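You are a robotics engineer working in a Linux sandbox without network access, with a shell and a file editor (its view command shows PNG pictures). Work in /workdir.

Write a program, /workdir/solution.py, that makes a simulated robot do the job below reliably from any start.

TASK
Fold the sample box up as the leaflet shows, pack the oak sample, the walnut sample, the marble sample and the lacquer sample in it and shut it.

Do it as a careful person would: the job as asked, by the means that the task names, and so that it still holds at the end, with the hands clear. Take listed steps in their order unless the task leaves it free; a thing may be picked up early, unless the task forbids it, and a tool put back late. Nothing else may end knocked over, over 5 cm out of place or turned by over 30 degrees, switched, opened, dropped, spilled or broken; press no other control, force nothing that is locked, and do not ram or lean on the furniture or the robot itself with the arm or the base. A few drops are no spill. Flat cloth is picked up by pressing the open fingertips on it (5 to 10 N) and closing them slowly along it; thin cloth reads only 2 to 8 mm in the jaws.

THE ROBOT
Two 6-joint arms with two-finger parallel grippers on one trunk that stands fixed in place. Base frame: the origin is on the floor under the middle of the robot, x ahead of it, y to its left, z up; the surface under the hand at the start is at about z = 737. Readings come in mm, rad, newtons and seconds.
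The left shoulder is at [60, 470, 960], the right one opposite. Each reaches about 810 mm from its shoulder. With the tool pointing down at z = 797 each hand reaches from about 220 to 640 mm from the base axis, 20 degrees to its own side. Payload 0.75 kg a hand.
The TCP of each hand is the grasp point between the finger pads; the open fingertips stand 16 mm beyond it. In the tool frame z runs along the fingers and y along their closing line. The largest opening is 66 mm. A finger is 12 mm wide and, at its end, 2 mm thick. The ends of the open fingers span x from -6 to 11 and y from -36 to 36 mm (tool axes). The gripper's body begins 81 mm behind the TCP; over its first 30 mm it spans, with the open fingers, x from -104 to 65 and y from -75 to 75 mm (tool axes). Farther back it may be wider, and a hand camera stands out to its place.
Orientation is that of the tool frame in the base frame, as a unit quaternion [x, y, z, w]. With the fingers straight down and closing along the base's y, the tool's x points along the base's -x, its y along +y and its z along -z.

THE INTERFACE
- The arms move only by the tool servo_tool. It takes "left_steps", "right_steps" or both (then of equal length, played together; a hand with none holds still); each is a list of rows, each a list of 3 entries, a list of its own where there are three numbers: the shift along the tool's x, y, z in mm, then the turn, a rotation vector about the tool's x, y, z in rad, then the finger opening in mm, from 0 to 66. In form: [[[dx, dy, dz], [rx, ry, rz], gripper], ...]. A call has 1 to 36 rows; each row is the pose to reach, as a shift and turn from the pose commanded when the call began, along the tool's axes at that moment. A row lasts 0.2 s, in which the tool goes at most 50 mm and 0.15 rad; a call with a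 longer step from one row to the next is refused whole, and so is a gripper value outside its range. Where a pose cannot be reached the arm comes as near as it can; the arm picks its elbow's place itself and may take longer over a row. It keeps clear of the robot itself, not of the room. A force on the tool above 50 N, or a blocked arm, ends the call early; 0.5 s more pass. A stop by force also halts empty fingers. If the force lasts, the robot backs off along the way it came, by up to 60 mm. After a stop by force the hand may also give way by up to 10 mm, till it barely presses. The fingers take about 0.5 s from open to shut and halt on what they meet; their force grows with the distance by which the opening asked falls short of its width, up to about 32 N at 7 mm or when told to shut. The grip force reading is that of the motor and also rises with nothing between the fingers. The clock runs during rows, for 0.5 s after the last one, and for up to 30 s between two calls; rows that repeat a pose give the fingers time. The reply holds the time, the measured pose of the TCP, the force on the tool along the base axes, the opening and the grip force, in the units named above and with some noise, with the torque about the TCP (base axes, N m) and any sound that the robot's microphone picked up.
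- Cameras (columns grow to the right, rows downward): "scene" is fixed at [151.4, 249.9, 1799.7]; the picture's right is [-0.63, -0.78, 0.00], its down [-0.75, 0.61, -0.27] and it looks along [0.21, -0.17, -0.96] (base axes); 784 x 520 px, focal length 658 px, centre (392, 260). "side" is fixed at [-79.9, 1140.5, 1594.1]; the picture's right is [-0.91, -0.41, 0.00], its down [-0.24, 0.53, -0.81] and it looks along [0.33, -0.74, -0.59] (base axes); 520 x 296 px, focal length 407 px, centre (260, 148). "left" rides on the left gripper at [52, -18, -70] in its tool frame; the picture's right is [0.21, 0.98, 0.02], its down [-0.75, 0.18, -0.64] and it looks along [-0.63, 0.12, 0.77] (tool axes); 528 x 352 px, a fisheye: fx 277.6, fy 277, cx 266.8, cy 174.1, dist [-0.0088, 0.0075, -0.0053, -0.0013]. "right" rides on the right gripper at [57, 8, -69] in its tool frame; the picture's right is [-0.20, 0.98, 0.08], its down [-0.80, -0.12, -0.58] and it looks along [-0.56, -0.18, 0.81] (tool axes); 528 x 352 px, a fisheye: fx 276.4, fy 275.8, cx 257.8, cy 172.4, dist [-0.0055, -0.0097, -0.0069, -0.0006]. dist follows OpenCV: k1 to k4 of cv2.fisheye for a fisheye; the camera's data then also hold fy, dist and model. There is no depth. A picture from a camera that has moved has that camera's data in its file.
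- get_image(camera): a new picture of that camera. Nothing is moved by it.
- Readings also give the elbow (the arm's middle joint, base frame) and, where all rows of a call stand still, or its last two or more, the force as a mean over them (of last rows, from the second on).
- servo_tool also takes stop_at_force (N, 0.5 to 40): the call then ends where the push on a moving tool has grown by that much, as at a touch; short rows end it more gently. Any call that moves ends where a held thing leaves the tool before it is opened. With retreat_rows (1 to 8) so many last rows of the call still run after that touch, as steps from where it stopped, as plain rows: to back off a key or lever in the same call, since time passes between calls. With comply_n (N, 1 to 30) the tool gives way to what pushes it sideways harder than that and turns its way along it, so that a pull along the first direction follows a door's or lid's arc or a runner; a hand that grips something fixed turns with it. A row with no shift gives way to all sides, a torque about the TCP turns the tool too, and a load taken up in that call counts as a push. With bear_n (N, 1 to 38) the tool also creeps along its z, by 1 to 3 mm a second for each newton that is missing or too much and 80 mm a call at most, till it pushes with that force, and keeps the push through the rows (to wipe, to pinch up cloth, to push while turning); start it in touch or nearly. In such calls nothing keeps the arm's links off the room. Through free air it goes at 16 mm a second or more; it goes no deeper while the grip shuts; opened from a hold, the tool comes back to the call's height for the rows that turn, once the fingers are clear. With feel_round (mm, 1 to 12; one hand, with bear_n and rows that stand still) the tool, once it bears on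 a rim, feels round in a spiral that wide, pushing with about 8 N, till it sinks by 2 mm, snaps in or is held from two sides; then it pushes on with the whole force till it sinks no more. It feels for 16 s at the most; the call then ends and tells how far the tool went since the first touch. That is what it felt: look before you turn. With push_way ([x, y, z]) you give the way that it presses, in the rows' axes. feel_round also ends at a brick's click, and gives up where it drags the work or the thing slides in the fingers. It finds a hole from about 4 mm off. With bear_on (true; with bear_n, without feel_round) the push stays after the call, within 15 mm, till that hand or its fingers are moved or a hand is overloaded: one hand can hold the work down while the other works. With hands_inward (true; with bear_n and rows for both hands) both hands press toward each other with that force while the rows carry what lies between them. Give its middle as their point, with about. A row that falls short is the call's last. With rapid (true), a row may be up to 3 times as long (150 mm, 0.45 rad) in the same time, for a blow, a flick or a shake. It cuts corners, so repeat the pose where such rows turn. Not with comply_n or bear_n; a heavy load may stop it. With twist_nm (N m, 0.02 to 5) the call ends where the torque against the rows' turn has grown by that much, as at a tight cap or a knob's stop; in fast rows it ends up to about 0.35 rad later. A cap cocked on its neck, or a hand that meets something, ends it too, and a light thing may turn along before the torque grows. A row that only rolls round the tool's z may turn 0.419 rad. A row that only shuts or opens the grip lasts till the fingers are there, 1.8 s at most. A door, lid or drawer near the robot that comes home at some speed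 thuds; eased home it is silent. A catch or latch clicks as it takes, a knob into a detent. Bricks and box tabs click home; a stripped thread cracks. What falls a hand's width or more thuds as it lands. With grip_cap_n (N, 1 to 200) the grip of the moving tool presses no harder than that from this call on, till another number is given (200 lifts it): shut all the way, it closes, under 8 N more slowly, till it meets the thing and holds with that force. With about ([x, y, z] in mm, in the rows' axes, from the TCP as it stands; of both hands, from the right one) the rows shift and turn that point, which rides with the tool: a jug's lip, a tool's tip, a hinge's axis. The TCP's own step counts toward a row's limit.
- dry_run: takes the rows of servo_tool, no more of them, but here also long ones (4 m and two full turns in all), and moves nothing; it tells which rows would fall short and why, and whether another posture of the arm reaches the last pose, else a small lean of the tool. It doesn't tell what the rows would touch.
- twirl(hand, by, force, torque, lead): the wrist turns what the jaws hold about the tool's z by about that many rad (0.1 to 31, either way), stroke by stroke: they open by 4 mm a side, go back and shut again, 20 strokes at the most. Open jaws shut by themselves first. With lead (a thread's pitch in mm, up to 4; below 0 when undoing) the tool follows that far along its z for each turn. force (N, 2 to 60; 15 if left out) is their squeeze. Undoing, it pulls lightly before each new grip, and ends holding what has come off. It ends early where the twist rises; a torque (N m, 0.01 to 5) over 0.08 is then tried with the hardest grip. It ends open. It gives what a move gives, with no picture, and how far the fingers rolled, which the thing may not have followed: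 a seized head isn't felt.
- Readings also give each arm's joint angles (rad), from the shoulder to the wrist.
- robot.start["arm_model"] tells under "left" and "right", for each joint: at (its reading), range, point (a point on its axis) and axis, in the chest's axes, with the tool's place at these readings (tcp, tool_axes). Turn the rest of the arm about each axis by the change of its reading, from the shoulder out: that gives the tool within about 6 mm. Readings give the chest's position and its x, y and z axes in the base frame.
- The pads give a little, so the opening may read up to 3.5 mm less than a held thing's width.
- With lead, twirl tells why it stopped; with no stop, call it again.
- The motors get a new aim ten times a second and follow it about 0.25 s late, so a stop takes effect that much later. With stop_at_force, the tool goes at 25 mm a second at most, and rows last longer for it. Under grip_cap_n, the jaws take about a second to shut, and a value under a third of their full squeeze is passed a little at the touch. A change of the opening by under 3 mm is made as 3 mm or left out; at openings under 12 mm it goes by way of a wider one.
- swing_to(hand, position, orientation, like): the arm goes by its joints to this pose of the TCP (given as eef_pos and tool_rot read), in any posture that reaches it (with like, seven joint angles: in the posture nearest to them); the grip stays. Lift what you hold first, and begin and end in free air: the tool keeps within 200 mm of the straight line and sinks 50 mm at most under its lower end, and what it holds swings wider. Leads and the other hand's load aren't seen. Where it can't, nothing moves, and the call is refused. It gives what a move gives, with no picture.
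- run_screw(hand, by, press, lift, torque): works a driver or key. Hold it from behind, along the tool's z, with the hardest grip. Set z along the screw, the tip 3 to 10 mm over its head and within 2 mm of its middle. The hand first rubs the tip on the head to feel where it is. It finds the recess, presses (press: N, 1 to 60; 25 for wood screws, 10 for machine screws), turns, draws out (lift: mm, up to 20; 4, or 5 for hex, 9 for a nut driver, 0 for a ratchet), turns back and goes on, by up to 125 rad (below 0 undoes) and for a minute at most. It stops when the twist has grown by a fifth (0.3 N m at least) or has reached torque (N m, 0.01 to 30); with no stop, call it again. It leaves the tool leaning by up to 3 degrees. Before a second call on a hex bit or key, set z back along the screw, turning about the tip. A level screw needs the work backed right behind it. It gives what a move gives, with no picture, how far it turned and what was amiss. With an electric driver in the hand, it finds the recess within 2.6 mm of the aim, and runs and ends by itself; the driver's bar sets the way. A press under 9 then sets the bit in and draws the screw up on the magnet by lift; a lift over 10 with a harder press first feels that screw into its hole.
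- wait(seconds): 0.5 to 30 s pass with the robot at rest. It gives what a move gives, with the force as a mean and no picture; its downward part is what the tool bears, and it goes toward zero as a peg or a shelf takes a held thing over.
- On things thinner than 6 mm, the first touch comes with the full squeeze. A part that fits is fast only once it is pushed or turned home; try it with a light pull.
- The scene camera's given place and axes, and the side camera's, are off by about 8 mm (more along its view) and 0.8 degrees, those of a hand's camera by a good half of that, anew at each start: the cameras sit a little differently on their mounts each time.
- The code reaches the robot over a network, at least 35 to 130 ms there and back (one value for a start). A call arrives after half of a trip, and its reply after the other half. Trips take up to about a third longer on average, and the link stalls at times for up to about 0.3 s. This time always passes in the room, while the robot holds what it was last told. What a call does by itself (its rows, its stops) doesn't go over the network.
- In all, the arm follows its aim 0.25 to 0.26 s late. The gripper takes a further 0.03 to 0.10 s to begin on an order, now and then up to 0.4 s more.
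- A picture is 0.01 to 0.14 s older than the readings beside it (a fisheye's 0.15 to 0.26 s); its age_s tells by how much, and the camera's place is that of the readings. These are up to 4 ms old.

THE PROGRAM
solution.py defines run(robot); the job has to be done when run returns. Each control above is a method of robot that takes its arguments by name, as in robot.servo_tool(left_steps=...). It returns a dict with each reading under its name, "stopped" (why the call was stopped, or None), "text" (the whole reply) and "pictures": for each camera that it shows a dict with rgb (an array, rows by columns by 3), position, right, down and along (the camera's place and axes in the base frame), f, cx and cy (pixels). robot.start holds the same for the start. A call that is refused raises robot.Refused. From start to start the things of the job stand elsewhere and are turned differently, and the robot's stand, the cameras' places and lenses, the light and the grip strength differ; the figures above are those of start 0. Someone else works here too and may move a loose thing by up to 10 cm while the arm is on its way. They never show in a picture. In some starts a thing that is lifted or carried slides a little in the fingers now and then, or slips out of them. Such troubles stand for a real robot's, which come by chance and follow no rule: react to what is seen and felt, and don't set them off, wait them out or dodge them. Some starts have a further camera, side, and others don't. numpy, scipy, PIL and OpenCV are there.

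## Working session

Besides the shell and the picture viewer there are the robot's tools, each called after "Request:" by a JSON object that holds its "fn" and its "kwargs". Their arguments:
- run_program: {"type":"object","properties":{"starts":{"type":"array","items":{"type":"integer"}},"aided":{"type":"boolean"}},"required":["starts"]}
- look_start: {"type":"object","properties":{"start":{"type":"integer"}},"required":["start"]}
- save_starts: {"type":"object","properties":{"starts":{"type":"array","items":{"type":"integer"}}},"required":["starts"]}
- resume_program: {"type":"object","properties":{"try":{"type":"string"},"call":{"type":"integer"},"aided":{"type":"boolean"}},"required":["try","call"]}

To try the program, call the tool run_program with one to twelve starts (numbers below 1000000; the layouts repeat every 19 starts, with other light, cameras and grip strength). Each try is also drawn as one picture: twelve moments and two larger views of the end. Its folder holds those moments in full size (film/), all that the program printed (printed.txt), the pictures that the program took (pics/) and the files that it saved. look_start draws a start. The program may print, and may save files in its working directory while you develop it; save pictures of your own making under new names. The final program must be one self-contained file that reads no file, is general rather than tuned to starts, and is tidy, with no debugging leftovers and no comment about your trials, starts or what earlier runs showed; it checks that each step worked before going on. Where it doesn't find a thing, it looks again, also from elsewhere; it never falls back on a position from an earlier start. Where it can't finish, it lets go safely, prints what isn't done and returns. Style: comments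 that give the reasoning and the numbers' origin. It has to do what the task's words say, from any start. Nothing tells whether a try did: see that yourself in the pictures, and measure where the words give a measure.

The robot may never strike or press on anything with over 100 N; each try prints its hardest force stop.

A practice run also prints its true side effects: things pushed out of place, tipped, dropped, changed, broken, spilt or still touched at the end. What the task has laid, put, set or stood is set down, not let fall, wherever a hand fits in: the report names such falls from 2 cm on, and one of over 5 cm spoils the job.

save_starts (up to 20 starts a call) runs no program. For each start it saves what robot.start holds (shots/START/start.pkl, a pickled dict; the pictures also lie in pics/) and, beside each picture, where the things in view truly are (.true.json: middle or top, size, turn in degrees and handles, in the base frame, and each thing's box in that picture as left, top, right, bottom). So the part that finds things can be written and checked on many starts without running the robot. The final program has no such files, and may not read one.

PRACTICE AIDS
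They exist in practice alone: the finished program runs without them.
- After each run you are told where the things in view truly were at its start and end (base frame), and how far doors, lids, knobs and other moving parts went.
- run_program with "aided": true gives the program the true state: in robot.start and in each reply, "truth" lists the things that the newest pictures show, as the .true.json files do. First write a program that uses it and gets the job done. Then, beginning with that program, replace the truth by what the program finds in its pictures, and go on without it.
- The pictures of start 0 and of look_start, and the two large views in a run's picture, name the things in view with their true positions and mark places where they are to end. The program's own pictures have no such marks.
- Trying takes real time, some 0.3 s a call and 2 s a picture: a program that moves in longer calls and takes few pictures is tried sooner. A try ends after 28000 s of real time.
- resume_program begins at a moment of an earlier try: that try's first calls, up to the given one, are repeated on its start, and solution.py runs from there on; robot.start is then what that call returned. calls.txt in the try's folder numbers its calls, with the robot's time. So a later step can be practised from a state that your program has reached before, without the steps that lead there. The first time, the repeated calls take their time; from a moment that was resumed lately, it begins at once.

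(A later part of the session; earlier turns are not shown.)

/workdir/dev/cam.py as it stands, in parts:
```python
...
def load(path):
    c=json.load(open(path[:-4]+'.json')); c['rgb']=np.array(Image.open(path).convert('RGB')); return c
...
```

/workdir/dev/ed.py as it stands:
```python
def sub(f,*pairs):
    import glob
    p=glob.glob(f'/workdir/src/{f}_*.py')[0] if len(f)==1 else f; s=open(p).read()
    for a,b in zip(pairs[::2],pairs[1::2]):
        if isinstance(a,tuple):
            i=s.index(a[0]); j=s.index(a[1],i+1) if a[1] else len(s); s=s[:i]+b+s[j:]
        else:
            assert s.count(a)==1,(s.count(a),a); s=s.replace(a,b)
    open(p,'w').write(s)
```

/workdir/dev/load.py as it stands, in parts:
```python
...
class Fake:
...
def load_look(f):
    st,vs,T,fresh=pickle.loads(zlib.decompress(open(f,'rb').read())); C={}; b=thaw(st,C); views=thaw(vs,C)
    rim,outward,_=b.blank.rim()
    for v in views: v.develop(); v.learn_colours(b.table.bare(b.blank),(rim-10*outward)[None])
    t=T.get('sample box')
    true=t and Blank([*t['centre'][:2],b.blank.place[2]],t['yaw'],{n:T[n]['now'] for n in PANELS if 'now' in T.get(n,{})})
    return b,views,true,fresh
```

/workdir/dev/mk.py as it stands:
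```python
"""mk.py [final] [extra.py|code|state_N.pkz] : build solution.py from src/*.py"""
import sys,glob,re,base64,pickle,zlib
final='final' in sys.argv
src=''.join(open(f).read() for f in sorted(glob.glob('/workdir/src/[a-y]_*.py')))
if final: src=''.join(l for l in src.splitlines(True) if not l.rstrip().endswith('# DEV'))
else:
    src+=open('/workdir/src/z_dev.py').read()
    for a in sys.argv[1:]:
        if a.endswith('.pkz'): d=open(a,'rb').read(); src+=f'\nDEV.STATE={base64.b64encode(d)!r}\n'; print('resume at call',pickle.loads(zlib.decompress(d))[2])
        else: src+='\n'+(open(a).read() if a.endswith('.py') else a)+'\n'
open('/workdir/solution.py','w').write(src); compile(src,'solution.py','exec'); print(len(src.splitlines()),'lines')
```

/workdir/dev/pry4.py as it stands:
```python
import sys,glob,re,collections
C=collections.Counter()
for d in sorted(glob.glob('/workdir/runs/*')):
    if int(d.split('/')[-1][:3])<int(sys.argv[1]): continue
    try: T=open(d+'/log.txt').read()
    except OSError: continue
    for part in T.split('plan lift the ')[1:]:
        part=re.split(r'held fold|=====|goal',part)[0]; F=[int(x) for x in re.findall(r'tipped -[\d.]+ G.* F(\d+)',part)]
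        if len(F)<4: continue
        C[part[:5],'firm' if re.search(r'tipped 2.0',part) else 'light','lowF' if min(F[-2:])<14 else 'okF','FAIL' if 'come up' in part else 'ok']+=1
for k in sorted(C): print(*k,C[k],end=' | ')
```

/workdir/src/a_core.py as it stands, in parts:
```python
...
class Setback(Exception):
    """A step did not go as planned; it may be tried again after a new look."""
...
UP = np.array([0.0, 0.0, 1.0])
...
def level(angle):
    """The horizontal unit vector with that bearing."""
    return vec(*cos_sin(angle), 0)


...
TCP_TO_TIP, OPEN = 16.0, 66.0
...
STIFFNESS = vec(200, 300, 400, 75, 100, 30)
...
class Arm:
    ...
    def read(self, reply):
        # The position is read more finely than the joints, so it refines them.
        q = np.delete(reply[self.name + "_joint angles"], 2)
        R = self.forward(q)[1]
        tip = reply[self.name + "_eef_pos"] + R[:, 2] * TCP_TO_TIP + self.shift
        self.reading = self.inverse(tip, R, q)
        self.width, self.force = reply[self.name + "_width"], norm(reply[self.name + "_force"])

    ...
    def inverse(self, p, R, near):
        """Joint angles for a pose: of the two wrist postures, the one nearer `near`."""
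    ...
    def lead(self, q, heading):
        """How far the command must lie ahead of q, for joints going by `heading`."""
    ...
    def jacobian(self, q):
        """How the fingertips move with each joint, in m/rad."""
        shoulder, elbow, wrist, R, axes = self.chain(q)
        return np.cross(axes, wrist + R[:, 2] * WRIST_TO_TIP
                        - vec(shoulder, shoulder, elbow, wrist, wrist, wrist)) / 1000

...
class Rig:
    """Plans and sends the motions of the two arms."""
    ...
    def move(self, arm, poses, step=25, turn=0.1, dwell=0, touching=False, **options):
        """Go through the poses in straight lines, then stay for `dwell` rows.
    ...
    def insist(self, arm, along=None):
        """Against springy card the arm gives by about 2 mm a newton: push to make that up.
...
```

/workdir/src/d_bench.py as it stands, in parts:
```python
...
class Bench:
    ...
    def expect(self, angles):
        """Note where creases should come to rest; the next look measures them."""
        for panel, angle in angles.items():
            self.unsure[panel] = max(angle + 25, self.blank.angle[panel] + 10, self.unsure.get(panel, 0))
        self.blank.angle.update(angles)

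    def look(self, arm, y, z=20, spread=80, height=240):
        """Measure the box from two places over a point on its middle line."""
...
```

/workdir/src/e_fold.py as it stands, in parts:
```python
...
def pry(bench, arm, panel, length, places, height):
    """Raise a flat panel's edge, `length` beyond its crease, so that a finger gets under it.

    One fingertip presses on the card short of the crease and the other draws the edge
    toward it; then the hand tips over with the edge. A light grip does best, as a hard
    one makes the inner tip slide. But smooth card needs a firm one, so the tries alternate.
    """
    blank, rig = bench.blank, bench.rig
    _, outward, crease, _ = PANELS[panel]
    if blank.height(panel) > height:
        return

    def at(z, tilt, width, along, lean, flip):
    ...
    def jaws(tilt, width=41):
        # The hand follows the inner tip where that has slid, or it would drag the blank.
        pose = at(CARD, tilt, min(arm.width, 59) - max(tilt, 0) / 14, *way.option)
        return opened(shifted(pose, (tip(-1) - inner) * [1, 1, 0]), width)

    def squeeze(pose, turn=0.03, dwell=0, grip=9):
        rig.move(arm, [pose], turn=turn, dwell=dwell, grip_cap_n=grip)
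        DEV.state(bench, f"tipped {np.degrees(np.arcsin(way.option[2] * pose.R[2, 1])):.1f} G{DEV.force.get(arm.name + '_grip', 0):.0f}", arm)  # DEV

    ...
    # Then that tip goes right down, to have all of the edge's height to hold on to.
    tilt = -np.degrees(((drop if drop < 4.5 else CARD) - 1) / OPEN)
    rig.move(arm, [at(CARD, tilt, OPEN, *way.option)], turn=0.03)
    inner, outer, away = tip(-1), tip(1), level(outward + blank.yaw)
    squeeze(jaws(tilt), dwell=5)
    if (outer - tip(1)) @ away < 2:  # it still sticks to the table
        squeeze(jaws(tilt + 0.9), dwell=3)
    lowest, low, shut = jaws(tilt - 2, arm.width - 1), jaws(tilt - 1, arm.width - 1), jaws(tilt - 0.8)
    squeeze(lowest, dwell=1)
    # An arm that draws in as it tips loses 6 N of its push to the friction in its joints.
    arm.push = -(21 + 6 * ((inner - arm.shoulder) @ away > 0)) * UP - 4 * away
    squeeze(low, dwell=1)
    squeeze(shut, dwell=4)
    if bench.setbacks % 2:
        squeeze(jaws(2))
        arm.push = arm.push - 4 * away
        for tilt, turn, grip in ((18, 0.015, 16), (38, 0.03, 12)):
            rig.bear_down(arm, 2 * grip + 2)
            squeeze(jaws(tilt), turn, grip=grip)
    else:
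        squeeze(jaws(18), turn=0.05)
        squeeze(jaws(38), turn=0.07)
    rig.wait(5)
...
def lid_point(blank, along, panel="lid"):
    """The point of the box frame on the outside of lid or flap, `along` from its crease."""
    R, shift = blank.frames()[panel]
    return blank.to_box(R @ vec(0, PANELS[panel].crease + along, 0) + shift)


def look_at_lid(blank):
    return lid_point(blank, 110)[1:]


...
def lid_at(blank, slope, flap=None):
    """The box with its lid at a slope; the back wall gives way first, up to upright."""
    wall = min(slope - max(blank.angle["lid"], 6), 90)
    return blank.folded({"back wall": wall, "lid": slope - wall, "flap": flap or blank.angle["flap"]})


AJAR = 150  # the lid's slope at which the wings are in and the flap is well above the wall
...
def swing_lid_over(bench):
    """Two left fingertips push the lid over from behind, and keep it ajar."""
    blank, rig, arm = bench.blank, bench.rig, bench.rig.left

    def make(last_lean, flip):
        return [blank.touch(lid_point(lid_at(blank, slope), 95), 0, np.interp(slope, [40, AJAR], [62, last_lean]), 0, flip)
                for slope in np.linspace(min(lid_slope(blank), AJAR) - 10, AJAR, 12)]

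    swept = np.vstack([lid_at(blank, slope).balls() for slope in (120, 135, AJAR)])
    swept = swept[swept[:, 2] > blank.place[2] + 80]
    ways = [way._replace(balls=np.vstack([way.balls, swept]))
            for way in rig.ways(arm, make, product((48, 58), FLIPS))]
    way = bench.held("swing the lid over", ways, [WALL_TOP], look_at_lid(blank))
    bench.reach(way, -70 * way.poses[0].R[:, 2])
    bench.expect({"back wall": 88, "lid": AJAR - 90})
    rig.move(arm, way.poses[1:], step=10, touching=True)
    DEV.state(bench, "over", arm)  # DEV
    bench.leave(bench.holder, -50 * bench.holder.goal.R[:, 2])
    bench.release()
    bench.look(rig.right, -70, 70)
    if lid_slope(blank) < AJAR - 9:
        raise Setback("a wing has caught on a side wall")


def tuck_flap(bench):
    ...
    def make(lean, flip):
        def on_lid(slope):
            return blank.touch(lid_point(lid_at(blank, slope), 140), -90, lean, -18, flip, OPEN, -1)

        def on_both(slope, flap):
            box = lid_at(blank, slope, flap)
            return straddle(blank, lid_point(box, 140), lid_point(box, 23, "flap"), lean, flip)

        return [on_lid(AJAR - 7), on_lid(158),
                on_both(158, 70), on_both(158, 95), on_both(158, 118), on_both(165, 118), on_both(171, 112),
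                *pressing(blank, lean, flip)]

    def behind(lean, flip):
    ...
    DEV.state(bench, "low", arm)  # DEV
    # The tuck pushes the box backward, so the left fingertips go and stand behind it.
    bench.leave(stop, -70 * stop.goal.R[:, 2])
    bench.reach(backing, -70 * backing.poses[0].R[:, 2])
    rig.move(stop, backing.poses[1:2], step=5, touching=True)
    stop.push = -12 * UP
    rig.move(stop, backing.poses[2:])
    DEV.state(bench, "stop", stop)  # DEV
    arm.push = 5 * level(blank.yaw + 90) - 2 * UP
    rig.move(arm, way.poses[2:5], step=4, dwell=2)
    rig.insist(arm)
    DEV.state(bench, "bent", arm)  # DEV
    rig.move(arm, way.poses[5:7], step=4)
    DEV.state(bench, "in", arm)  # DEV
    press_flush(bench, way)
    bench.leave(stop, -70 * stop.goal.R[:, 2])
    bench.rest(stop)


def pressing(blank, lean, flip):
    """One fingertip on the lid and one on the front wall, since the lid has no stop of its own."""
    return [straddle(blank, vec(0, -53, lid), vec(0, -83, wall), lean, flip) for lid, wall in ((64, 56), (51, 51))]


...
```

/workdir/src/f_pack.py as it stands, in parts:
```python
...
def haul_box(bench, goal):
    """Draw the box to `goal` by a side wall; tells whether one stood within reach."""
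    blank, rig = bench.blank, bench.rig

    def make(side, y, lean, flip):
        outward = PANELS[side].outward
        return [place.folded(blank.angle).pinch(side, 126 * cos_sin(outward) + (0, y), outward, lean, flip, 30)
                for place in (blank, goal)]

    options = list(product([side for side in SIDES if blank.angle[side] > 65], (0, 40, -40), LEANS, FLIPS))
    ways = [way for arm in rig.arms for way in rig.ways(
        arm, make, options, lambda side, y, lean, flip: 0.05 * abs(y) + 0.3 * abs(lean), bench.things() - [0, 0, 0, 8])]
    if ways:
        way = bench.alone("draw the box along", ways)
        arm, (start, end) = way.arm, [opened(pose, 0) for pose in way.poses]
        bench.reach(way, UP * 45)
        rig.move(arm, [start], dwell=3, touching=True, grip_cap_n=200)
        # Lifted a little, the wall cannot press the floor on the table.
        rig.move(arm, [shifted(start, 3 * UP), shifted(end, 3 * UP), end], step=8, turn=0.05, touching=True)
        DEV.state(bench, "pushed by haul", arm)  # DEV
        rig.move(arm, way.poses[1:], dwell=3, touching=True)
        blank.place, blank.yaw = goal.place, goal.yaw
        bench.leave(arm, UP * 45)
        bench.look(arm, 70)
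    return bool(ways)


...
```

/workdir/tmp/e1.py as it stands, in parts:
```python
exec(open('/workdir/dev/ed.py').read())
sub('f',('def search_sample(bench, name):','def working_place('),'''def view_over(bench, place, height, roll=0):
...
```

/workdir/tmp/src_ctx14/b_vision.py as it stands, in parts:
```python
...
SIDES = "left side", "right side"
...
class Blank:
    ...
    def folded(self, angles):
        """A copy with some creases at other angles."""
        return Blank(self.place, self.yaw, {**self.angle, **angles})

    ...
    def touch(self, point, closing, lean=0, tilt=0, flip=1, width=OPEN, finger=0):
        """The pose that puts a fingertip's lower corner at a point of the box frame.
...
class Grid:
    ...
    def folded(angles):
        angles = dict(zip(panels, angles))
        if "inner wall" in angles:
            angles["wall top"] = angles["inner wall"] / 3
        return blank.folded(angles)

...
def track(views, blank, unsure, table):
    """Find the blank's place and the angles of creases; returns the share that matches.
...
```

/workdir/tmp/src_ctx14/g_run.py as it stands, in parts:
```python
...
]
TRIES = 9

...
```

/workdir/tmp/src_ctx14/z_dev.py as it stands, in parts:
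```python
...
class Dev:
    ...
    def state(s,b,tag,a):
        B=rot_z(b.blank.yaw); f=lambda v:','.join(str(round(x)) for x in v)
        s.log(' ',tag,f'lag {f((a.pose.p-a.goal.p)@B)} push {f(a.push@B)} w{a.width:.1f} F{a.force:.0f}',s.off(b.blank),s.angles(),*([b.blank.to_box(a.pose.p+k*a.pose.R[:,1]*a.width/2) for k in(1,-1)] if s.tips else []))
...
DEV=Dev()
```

```bash
cd /workdir && sed -n 385,476p src/b_vision.py; cat > tmp/t.py <<'E'
exec(open('/workdir/dev/load.py').read())
for n in ('0927','0935','0942'):
    b,views,true,fresh=load_look(f'runs/118_start31/look_{n}.pkz')
    b.expect({k:b.blank.angle[k] for k in ('back wall','lid','flap')})
    k=b.blank.folded({}); s=track(views,k,b.unsure,b.table)
    print(n,round(s,2),[(round(k.angle[x]),round(true.angle[x])) for x in ('back wall','lid','flap')])
import glob
for d in sorted(glob.glob('runs/11[678]_*')):
    if d[-7:] in ('start22','start29','start31') or d=='runs/116_start12': continue
    f=sorted(glob.glob(d+'/look_*.pkz'))[-1]
    b,views,true,fresh=load_look(f)
    b.expect({k:b.blank.angle[k] for k in ('back wall','lid','flap')})
    k=b.blank.folded({}); s=track(views,k,b.unsure,b.table)
    print(f,round(s,2),[(round(k.angle[x]),round(true.angle[x])) for x in ('back wall','lid','flap')])
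E
python3 tmp/t.py
```

```text
        for view, _ in sightings:
            view.locate()

    def heights():
        tips = [arm.forward(reading + arm.offset) for arm, reading in touches]
        return [(p[2] - 6 * abs(R[2, 0]) - blanks[0].place[2] - CARD) / 0.3 for p, R in tips]

    goals = [arm.goal_q - arm.offset for arm in rig.arms]
    result = fit(sightings, apply, vec(*arm_spread * 2, 8, *[30, 30, 6, 3, 3] * len(blanks)), searches, heights)
    for arm, goal in zip(rig.arms, goals):
        arm.goal_q = goal + arm.offset
        arm.goal = Pose(*arm.forward(arm.goal_q), arm.goal.width)
    return result


def place_fixed_camera(view, blank):
    """Correct a fixed camera's place, which is given 8 mm and 0.8 degrees off."""
    p, R = view.p, view.R

    def apply(x):
        view.p, view.R = p + x[:3], from_rotvec(x[3:]) @ R

    matched, due = fit([(view, blank)], apply, vec(8, 8, 8, 0.014, 0.014, 0.014), (24, 12, 6, 3))
    return matched > max(40, 0.6 * due)


def cues(view, table):
    """Two maps of what speaks for card at a pixel, and for a cut edge.

    The floor is tan too, so card's colour counts only where the table would show.
    A cut edge shows its flutes, as fine stripes of light and dark.
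    """
    rays = view.rays(np.dstack(np.meshgrid(*map(np.arange, view.light.shape[::-1]))))
    behind = view.p + rays * (table.z - view.p[2]) / np.minimum(rays[..., 2:], -0.01)
    view.over_table[:] = np.minimum(table.read(table.inside, behind), table.read(table.from_stand, behind)) > 5
    ripple = view.light - cv2.GaussianBlur(view.light, (0, 0), 1.5)
    ripple = np.sqrt(cv2.GaussianBlur(ripple ** 2, (0, 0), 1.2))
    grain = np.median(ripple[view.card > 0.9]) if (view.card > 0.9).any() else 1
    return (np.minimum(view.card, view.over_table),
            np.float32(np.clip((ripple - 1.5 * grain) / 0.03, 0, 1) * (view.hidden == 0) * (view.warmth > 0.4)))


# Creases in a row can stand in for each other, so they are searched together.
CHAINS = [("front wall", "inner wall"), ("back wall", "lid")]


def search_folds(views, maps, blank, panels, limits):
    """Set one or two creases to the angles that match the views best, from coarse to fine."""
    def folded(angles):
        angles = dict(zip(panels, angles))
        if "inner wall" in angles:
            angles["wall top"] = angles["inner wall"] / 3
        return blank.folded(angles)

    @lru_cache(None)
    def likeness(angles):
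        if np.greater(angles, limits).any():
            return -np.inf
        rim = folded(angles).rim()[0]
        # Card does not go under the table; what cannot be seen is left as expected.
        total = -100 * max(blank.place[2] - rim[:, 2].min(), 0) - 0.2 * norm(np.subtract(angles, expected))
        for view, (card, cut) in zip(views, maps):
            uv = view.project(rim)
            total += card[filled(uv, card.shape) > 0].sum() + 15 * sample_at(cut, uv[None, RIM_CUT]).sum()
        return total

    def climbed(angles):
        for step in np.repeat((6, 3, 1), 4):
            angles = max(product(*[(a, a - step, a + step) for a in angles]), key=likeness)
        return angles

    expected = tuple(map(blank.angle.get, panels))
    coarse = product(range(0, 97, 12), range(0, 133, 12)) if panels[1:] else zip(range(-15, 133, 3))
    starts = [expected, *sorted(coarse, key=likeness)[-4:]]
    blank.angle.update(folded(max(map(climbed, starts), key=likeness)).angle)


def refine(views, blank, unsure, searches):
    """Fit place and folds to the silhouette; returns the share of it that matches."""
    place, yaw, angles = blank.place.copy(), blank.yaw, dict(blank.angle)
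    bent = [name for name in PANELS if angles[name]]

    def apply(x):
        blank.place, blank.yaw = place + x[:3], yaw + x[3]
        blank.angle.update({name: angles[name] + change for name, change in zip(bent, x[4:])})

    matched, due = fit([(view, blank) for view in views], apply,
                       vec(10, 10, 0.1, 3, *[8 if name in unsure else 1 for name in bent]), searches)
    DEV.match = matched, due  # DEV
    return matched / max(due, 80)


0927 0.89 [(51, 85), (55, 55), (109, 16)]
0935 0.89 [(50, 50), (55, 55), (81, 16)]
0942 0.94 [(51, 50), (53, 55), (17, 16)]
runs/116_start1/look_0693.pkz 0.91 [(87, 87), (92, 93), (67, 87)]
runs/116_start14/look_0731.pkz 0.87 [(87, 87), (92, 93), (66, 87)]
runs/116_start15/look_0847.pkz 0.96 [(87, 87), (92, 93), (68, 87)]
runs/116_start2/look_0785.pkz 0.96 [(87, 87), (92, 93), (66, 87)]
runs/116_start8/look_0738.pkz 0.84 [(85, 87), (94, 93), (92, 87)]
runs/117_start0/look_0690.pkz 0.97 [(87, 87), (92, 93), (66, 87)]
runs/117_start11/look_0710.pkz 0.94 [(87, 87), (92, 93), (67, 87)]
runs/117_start12/look_0788.pkz 0.81 [(86, 87), (93, 93), (113, 86)]
runs/117_start16/look_0718.pkz 0.85 [(87, 87), (91, 93), (68, 87)]
runs/117_start17/look_0871.pkz 0.96 [(88, 87), (91, 93), (70, 87)]
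runs/117_start5/look_0977.pkz 0.9 [(87, 87), (91, 93), (63, 87)]
runs/118_start23/look_0865.pkz 0.92 [(87, 87), (92, 93), (67, 87)]
runs/118_start24/look_0857.pkz 0.83 [(87, 87), (92, 92), (67, 87)]
runs/118_start25/look_0728.pkz 0.93 [(87, 87), (92, 93), (69, 87)]
runs/118_start26/look_0816.pkz 0.93 [(88, 87), (91, 93), (69, 87)]
runs/118_start28/look_0843.pkz 0.81 [(86, 87), (93, 93), (64, 87)]
runs/118_start32/look_0817.pkz 0.96 [(87, 87), (92, 93), (110, 87)]
runs/118_start37/look_0725.pkz 0.92 [(89, 87), (91, 93), (70, 87)]
```

```bash
cd /workdir && python3 - <<'E'
exec(open('/workdir/dev/ed.py').read())
sub('e','''        def on_lid(slope):
            return blank.touch(lid_point(lid_at(blank, slope), 140), -90, lean, -18, flip, OPEN, -1)
''','''        def on_lid(slope, tilt):
            return blank.touch(lid_point(lid_at(blank, slope), 140), -90, lean, tilt, flip, OPEN, -1)
''',
'''        return [on_lid(AJAR - 7), on_lid(158),
                on_both(158, 70), on_both(158, 95), on_both(158, 118), on_both(165, 118), on_both(171, 112),
                *pressing(blank, lean, flip)]
''','''        # The jaws close well above the flap, or its edge could catch on the outer pad.
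        above = min(blank.angle["flap"], 66) - 22
        return [on_lid(AJAR - 7, -18), on_lid(158, -18), on_lid(158, 22 - above / 2),
                *[on_both(158, flap) for flap in np.linspace(above, 118, 4)], on_both(165, 118), on_both(171, 112),
                *pressing(blank, lean, flip)]
''',
'''    arm.push = 5 * level(blank.yaw + 90) - 2 * UP
    rig.move(arm, way.poses[2:5], step=4, dwell=2)
    rig.insist(arm)
    DEV.state(bench, "bent", arm)  # DEV
    rig.move(arm, way.poses[5:7], step=4)
''','''    arm.push = 5 * level(blank.yaw + 90) - 2 * UP
    rig.move(arm, way.poses[2:7], step=4, turn=0.06, dwell=2)
    rig.insist(arm)
    DEV.state(bench, "bent", arm)  # DEV
    if arm.width > arm.goal.width + 11:
        raise Setback("the flap was not bent in")
    rig.move(arm, way.poses[7:9], step=4)
''',
'''    swept = np.vstack([lid_at''','''    if bench.setbacks:  # a tuck that failed may have bent the flap back
        bench.expect({"back wall": blank.angle["back wall"], "lid": blank.angle["lid"], "flap": 66})
        bench.look(arm, *look_at_lid(blank))
    swept = np.vstack([lid_at''')
E
grep -n "" runs/118_start29/log.txt | sed -n '/===== 2/,$p' | grep -v look | cut -d: -f2- | cut -c1-100 | head -48
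```

```text
#262 ===== 2 fold the left side t=476
#262 plan lift the left side left (0, 0, -1) 21 21
#267   drop 2.7 lag 1,1,0 push 0,0,-21 w65.8 F21 err -6,2,-1,0 
#269   tipped -1.5 G8 lag -1,2,0 push 0,0,-21 w55.1 F24 err -2,1,-1,0 
#270   tipped -3.5 G0 lag -2,2,0 push 0,0,-21 w54.1 F6 err -3,2,-1,0 
#271   tipped -2.5 G0 lag 5,3,1 push 4,0,-21 w53.8 F11 err -9,1,-1,0 
#272   tipped -2.3 G0 lag 5,3,1 push 4,0,-21 w40.8 F12 err -16,1,-1,-1 
#273   tipped 18.0 G0 lag 2,0,0 push 4,0,-21 w38.5 F24 err -17,2,-1,-1 
#274   tipped 38.0 G0 lag 3,-1,1 push 4,0,-21 w36.9 F28 err -21,4,-1,-2 
#281 SETBACK the left side did not come up
#286 plan lift the left side left (-30, 0, -1) 29 29
#290   drop 2.9 lag 0,2,0 push 0,0,-21 w65.5 F24 err -2,1,-1,-1 
#292   tipped -1.7 G8 lag -1,1,0 push 0,0,-21 w57.7 F26 err -1,2,-1,0 
#293   tipped -3.7 G0 lag -2,2,0 push 0,0,-21 w56.4 F13 err -1,2,-1,-1 
#294   tipped -2.7 G0 lag 5,4,1 push 4,0,-21 w56.4 F11 err -8,2,-1,0 
#295   tipped -2.5 G0 lag 6,3,1 push 4,0,-21 w40.8 F12 err -16,1,-1,-1 
#296   tipped 2.0 G0 lag 1,1,-1 push 4,0,-21 w39.8 F22 err -17,3,-1,-1 
#301   tipped 18.0 G0 lag 5,0,-1 push 8,0,-40 w37.2 F35 err -25,3,-1,-1 
#306   tipped 38.0 G0 lag 7,-1,0 push 8,0,-25 w36.1 F31 err -35,4,-1,-2 
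#313 SETBACK the left side did not come up
#318 goal [404.  52. 736.] 12
#321   sample walnut [627.5 -74.5] moved 9 0.9 err [-1.5  0.5] -2
#321 plan carry the walnut sample right (36, -10, 1, 0) 8 8
#324   sample walnut [623.  -74.5] moved 4 0.87 err [-6.   0.5] -2
#327   down lag 2,2,5 push 0,0,-7 w65.5 F11 err -3,0,-1,0 
#329   gripped lag -2,1,0 push 0,0,0 w47.3 F15 err -1,0,-1,0 
#333   put lag 3,3,5 push 0,0,0 w47.3 F14 err -1,0,-1,0 
#335   sample walnut [ 460. -200.] moved 0 0.9 err [-6. -6.] -1
#337   sample walnut [ 464.5 -192.5] moved 9 0.97 err [-1.5  1.5] -1
#337 plan carry the walnut sample right (-12, 0, 1, 0) 23 23
#342   sample walnut [ 464.5 -194. ] moved 2 0.97 err [-1.5  0. ] -1
#348   down lag -1,-1,0 push 0,0,-7 w65.8 F14 err -1,0,-1,0 
#350   gripped lag -1,-1,-1 push 0,0,0 w46.5 F13 err -1,0,-1,0 
#354   put lag 0,-2,1 push 0,0,0 w46.5 F4 err -1,0,-1,0 
#356   sample walnut [270. -30.] moved 0 0.97 err [-2.  1.] -2
#358   sample walnut [270.  -31.5] moved 2 0.78 err [-2.  -0.5] 0
#359 plan carry the walnut sample left (-12, 0, 1, 0) 23 23
#362   sample walnut [271.5 -31.5] moved 2 0.79 err [-0.5 -0.5] 0
#365   down lag -1,2,1 push 0,0,-7 w66.0 F17 err -1,0,-1,0 
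#367   gripped lag -2,4,-2 push 0,0,0 w46.5 F17 err -1,0,-1,0 
#372   put lag -3,2,0 push 0,0,0 w46.5 F4 err -1,0,-1,0 
#374   sample walnut [330. 440.] moved 0 0.78 err [ 1. -2.] 2
#374 plan push the blank left (30, 1) 29 29
#389   pushed False [140.  34.] to [399.  47.] 10 lag 2,2,0 push 0,0,0 w65.8 F13 err 59,-1,-1,3 
#394 plan lift the left side left (0, 0, -1) 18 18
#398   drop 3.1 lag 0,3,0 push 0,0,-21 w65.0 F24 err -2,1,-1,-1 
#400   tipped -1.8 G8 lag -2,3,-1 push 0,0,-21 w58.2 F24 err 0,2,-1,-1 
#401   tipped -3.8 G0 lag -2,2,0 push 0,0,-21 w57.2 F14 err 0,2,-1,-1 
```

```bash
cd /workdir && cat > tmp/t.py <<'E'
exec(open('/workdir/dev/load.py').read())
a=Rig(Fake(0)).left
def show(run,calls):
    J=np.loadtxt(f'runs/{run}/joints.txt')
    for r in J:
        if r[0] in calls:
            g,q,c,h,t=r[4:10],r[10:16],r[16:22],r[22:28],r[28:34]; push=r[34:37]; lead=r[37:43]
            tau=(c-q-lead)*STIFFNESS; Jq=a.jacobian(q); db=(a.lead(q,1)-a.lead(q,0))*STIFFNESS
            print(int(r[0]),'head',h.astype(int)[[0,1,2,4]],'q',(q[:3]*1000).round(1),'g-q',((g-q)*1000)[[0,1,2,4]].round(1),'tau',tau[[0,1,2,4]].round(1),'want',(Jq@push)[[0,1,2,4]].round(1),'trim',(t*STIFFNESS)[:3].round(1))
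    print('J',Jq[[0,1,2,4]].round(2).tolist(),'db',db.round(1))
show('118_start29',range(265,274)); show('118_start22',range(307,316))
E
python3 tmp/t.py; python3 dev/pry4.py 110 | tail -20
```

```text
265 head [-1  1 -1 -1] q [1130.3  731.8 1478.2] g-q [ 0.6 -2.7  3.2  1.1] tau [-0.1  6.  -2.2 -0.1] want [0. 0. 0. 0.] trim [ 0.3  0.5 -0.7]
266 head [-1  1 -1 -1] q [1128.8  748.6 1482.4] g-q [ 2.1  1.1 -1.  -1.4] tau [ 0.2 17.   2.  -0.2] want [ 0.  10.3  5.1  0.1] trim [0.3 0.  0.1]
267 head [-1  1 -1  1] q [1072.2  765.5 1444.6] g-q [ 0.1  4.3 -9.2  8.7] tau [-0.2 17.9 -1.4  1.3] want [ 0.  10.3  5.  -0. ] trim [0.3 0.  0.1]
268 head [ 1 -1  1 -1] q [1091.   763.8 1454.1] g-q [-0.4  1.4 -3.  -5.1] tau [ 0.8  4.5  6.8 -0.6] want [ 0.  10.3  5.   0. ] trim [0.3 0.  0.1]
269 head [-1  1 -1  1] q [1086.   766.3 1449.4] g-q [-2.2  1.5 -4.1 -5.4] tau [-0.7 17.1  0.7 -0. ] want [ 0.  10.3  5.  -0. ] trim [0.3 0.  0.1]
270 head [ 1 -1  1 -1] q [1101.3  759.9 1464.6] g-q [-1.5  3.3 -4.9 -3.7] tau [ 0.6  5.1  6.1 -0.5] want [ 0.  10.3  5.1  0. ] trim [0.3 0.  0.1]
271 head [-1 -1 -1  1] q [1084.7  760.7 1457.5] g-q [ 7.8  4.  -3.6 -3.8] tau [-0.6  5.   0.4 -0. ] want [-1.9 10.1  4.6 -0.2] trim [0.3 0.  0.1]
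272 head [-1 -1 -1  1] q [1083.2  761.8 1453.6] g-q [ 7.8  3.3 -1.  -8.8] tau [-0.6  4.8  1.5 -0.6] want [-1.9 10.1  4.6 -0.2] trim [0.3 0.  0.1]
273 head [-1  1 -1  1] q [ 939.8  854.  1280.4] g-q [-1.7  0.3  2.4  2. ] tau [-2.4 16.5  2.3 -0.5] want [-1.9  9.9  4.1 -1.2] trim [0.3 0.  0.1]
J [[-0.43, -0.24, 0.0], [-0.13, 0.17, -0.49], [-0.22, 0.3, -0.23], [-0.14, 0.16, 0.04]] db [0.5 6.5 2.9 0.1 0.3 0.1]
307 head [-1 -1  1  1] q [ 636.7 1089.2  761.2] g-q [-1.2  1.3 -4.3 -5.1] tau [-1.2 -6.2  0.5  0.2] want [0. 0. 0. 0.] trim [-0.4  0.4 -0.6]
308 head [-1  1  1 -1] q [ 632.9 1099.8  771.7] g-q [  2.5   8.  -15.   -2.8] tau [-0.6 21.9  1.  -0.9] want [ 0.  11.9  5.7 -0.3] trim [-0.5  0.6 -1.7]
309 head [ 1 -1  1 -1] q [ 661.9  980.3 1011.7] g-q [ 1.8  4.  -8.5 -6.8] tau [ 0.4  7.   3.9 -0.7] want [ 0.  11.9  6.   0.2] trim [-0.5  0.6 -1.7]
310 head [-1  1 -1  1] q [ 651.7 1019.3  939.9] g-q [ 2.6  2.4 -7.3 -7.9] tau [-0.6 20.1 -1.5 -0.3] want [ 0.  11.9  5.9  0. ] trim [-0.5  0.6 -1.7]
311 head [ 1 -1  1 -1] q [ 655.3 1004.3  966.9] g-q [ 2.4  4.3 -7.8  2.6] tau [0.5 7.  4.  0.1] want [ 0.  11.9  5.9  0.1] trim [-0.5  0.6 -1.7]
312 head [-1  1 -1  1] q [ 648.1 1050.1  875.5] g-q [  0.9   1.2   1.4 -14.1] tau [-0.9 19.8  1.9 -1.1] want [ 0.  11.9  5.8 -0.1] trim [-0.5  0.6 -1.7]
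313 head [ 1 -1  1 -1] q [ 651.5 1030.4  915.4] g-q [ 1.   4.7 -8.1 -7.3] tau [ 1.5 11.3  6.6 -0.3] want [ 1.3 16.   8.6  0.7] trim [-0.5  0.6 -1.7]
314 head [ 1 -1  1 -1] q [ 654.  1026.9  922.9] g-q [-0.7  5.1 -9.7 -6.2] tau [ 1.2 11.4  6.  -0.1] want [ 1.3 16.   8.6  0.7] trim [-0.5  0.6 -1.7]
315 head [ 1 -1  1 -1] q [ 667.7  966.4 1038.9] g-q [  2.7   3.3  -7.  -11.7] tau [ 1.8 10.9  7.4 -0.3] want [ 1.3 16.   8.8  1.1] trim [-0.5  0.6 -1.7]
J [[-0.36, -0.44, 0.0], [-0.17, 0.14, -0.57], [-0.27, 0.21, -0.29], [-0.17, 0.13, -0.01]] db [0.5 6.8 2.9 0.1 0.3 0.1]
inner firm lowF FAIL 1 | inner firm okF ok 1 | inner light lowF FAIL 1 | inner light lowF ok 2 | inner light okF ok 19 | left  firm lowF FAIL 4 | left  firm lowF ok 2 | left  firm okF FAIL 2 | left  firm okF ok 8 | left  light lowF FAIL 5 | left  light lowF ok 3 | left  light okF FAIL 12 | left  light okF ok 10 | right firm lowF FAIL 1 | right firm okF FAIL 3 | right firm okF ok 7 | right light lowF FAIL 1 | right light lowF ok 2 | right light okF FAIL 13 | right light okF ok 15 | 
```

```bash
cd /workdir && python3 - <<'E'
exec(open('/workdir/dev/ed.py').read())
sub('e','''    squeeze(lowest, dwell=1)
''','''    squeeze(lowest, dwell=1)
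    # A joint that hardly moves at first would stay stuck, so all are set on their way now.
    arm.heading = np.sign(arm.inverse(*jaws(15)[:2], arm.goal_q) - arm.goal_q)
''',
'''    if bench.setbacks % 2:
''','''    if (bench.setbacks + (panel in SIDES)) % 3:
''',
('''A light grip does best''','''    """
    blank, rig = bench.blank'''),'''The sides mostly need a firm grip.
    That can make the inner tip slide, so every third try is with a light one.
''')
sub('g','TRIES = 9','TRIES = 12')
E
python3 dev/mk.py runs/118_start29/state_2.pkz "DEV.patience=6;DEV.last=3"
```

```text
resume at call 262
2647 lines
```

Request:
{"fn": "resume_program", "kwargs": {"try": "118_start29", "call": 262, "aided": true}}

```text
start 29: the program ran to its end; ended at 1753 s after 380 calls; force stops 0; side effects: none; picture: runs/121_start29/film.png
truly, at the start (base frame, mm): sample box middle [321.0, 123.0, 738.0], turned 24.0 degrees; oak sample middle [631.0, -154.0, 745.0], turned 67.0 degrees; sample box inside top [321.0, 124.0, 740.0], turned 24.0 degrees; walnut sample middle [515.0, 144.0, 745.0], turned -55.0 degrees; marble sample middle [453.0, -104.0, 745.0], turned -92.0 degrees; lacquer sample middle [536.0, -8.0, 745.0], turned 119.0 degrees; sample box right side middle [427.0, 170.0, 738.0], turned to 0.0 degrees (shut 90.0, open 0.0); sample box inner wall middle [389.0, -28.0, 738.0], turned to 0.0 degrees (shut 90.0, open 0.0); sample box right back ear middle [381.0, 271.0, 738.0], turned to 0.0 degrees (shut 90.0, open 0.0); sample box wall top middle [378.0, -3.0, 738.0], turned to -0.0 degrees (shut 90.0, open 0.0); sample box back wall middle [276.0, 224.0, 738.0], turned to -0.0 degrees (shut 90.0, open 0.0); sample box left front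 ear middle [262.0, -27.0, 738.0], turned to -0.0 degrees (shut 90.0, open 0.0); sample box front wall middle [367.0, 22.0, 738.0], turned to -0.0 degrees (shut 90.0, open 0.0); sample box right front ear middle [473.0, 68.0, 738.0], turned to -0.0 degrees (shut 90.0, open 0.0); sample box right lid wing middle [327.0, 366.0, 738.0], turned to 0.0 degrees (shut 90.0, open 0.0); sample box left side middle [216.0, 75.0, 738.0], turned to 0.0 degrees (shut 90.0, open 0.0)
truly, at the end (base frame, mm): sample box middle [432.0, 50.0, 738.0], turned 12.0 degrees; oak sample middle [631.0, -154.0, 745.0], turned 67.0 degrees; sample box inside top [431.0, 52.0, 740.0], turned 12.0 degrees; walnut sample middle [459.0, -201.0, 745.0], turned -56.0 degrees; marble sample middle [553.0, -230.0, 745.0], turned -64.0 degrees; lacquer sample middle [641.0, -251.0, 745.0], turned 110.0 degrees; sample box lid flap middle [365.0, 360.0, 738.0], turned to 0.0 degrees (shut 90.0, open 0.0); sample box left lid wing middle [283.0, 243.0, 738.0], turned to 0.0 degrees (shut 90.0, open 0.0); sample box lid middle [387.0, 262.0, 738.0], turned to 0.0 degrees (shut 90.0, open 0.0); sample box right lid wing middle [489.0, 287.0, 738.0], turned to 0.0 degrees (shut 90.0, open 0.0); leaflet middle [594.0, 409.0, 869.0], turned -51.0 degrees; sample box left back ear middle [296.0, 134.0, 741.0], turned to 0.0 degrees (shut 90.0, open 0.0); sample box back wall middle [409.0, 158.0, 738.0], turned to -0.0 degrees (shut 90.0, open 0.0); sample box left front ear middle [342.0, -84.0, 741.0], turned to 0.0 degrees (shut 90.0, open 0.0); sample box right back ear middle [522.0, 182.0, 738.0], turned to 0.0 degrees (shut 90.0, open 0.0); sample box inner wall middle [466.0, -111.0, 738.0], turned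 to 0.0 degrees (shut 90.0, open 0.0)
truly, parts that move: sample box right side turns from 90 (shut) to 0 (open) degrees: 0 at the start, 0 to 0 on the way, 0 at the end; sample box inner wall turns from 90 (shut) to 0 (open) degrees: 0 at the start, 0 to 0 on the way, 0 at the end; sample box right back ear turns from 90 (shut) to 0 (open) degrees: 0 at the start, 0 to 0 on the way, 0 at the end; sample box wall top turns from 90 (shut) to 0 (open) degrees: -0 at the start, -0 to 0.1 on the way, 0.1 at the end; sample box back wall turns from 90 (shut) to 0 (open) degrees: -0 at the start, -0 to -0 on the way, -0 at the end; sample box left front ear turns from 90 (shut) to 0 (open) degrees: -0 at the start, -0 to -0 on the way, 0 at the end; sample box front wall turns from 90 (shut) to 0 (open) degrees: -0 at the start, -0 to -0 on the way, 0 at the end; sample box right front ear turns from 90 (shut) to 0 (open) degrees: -0 at the start, -0 to -0 on the way, 0 at the end
Could not fold the left side: no hand can carry the walnut sample.
```

```bash
cd /workdir; grep -E "tipped|drop|SETBACK|plan lift|goal|pushed" runs/121_start29/log.txt | cut -c1-100 | head -70
```

```text
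#262 plan lift the left side left (0, 0, -1) 21 21
#266   drop 2.8 lag 0,2,0 push 0,0,-21 w65.5 F25 err -6,3,-1,0 
#268   tipped -1.6 G8 lag 0,2,0 push 0,0,-21 w54.3 F24 err -4,4,-1,0 
#269   tipped -3.6 G0 lag -2,2,1 push 0,0,-21 w53.3 F6 err -4,4,-1,0 
#270   tipped -2.6 G0 lag 1,1,0 push 4,0,-21 w52.5 F24 err -6,5,-1,0 
#271   tipped -2.4 G8 lag 2,0,0 push 4,0,-21 w52.3 F23 err -7,5,-1,0 
#272   tipped 2.0 G7 lag 2,0,-1 push 4,0,-21 w52.0 F25 err -9,7,-1,0 LS=5
#277   tipped 18.0 G14 lag 6,0,-1 push 8,0,-43 w51.0 F39 err -16,9,-1,0 LS=21
#282   tipped 38.0 G0 lag 7,0,-2 push 8,0,-26 w40.8 F30 err -26,11,-1,-1 LS=7
#289 SETBACK the left side did not come up
#294 goal [404.   52.  735.9] 12
#320 SETBACK no hand can carry the walnut sample
#325 goal [404.   52.  735.9] 12
#350 SETBACK no hand can carry the walnut sample
#355 goal [404.   52.  735.9] 12
#380 SETBACK no hand can carry the walnut sample
#385 goal [404.   52.  735.9] 12
#413 SETBACK no hand can carry the walnut sample
#418 goal [404.   52.  735.9] 12
#449 SETBACK no hand can carry the walnut sample
#454 goal [404.   52.  735.9] 12
#480 SETBACK no hand can carry the walnut sample
#485 goal [404.   52.  735.9] 12
#516 SETBACK no hand can carry the walnut sample
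#521 goal [404.   52.  735.9] 12
#546 SETBACK no hand can carry the walnut sample
#551 goal [404.   52.  735.9] 12
#576 SETBACK no hand can carry the walnut sample
#581 goal [404.  52. 736.] 12
#610 SETBACK no hand can carry the walnut sample
#615 goal [404.  52. 736.] 12
#641 SETBACK no hand can carry the walnut sample
```

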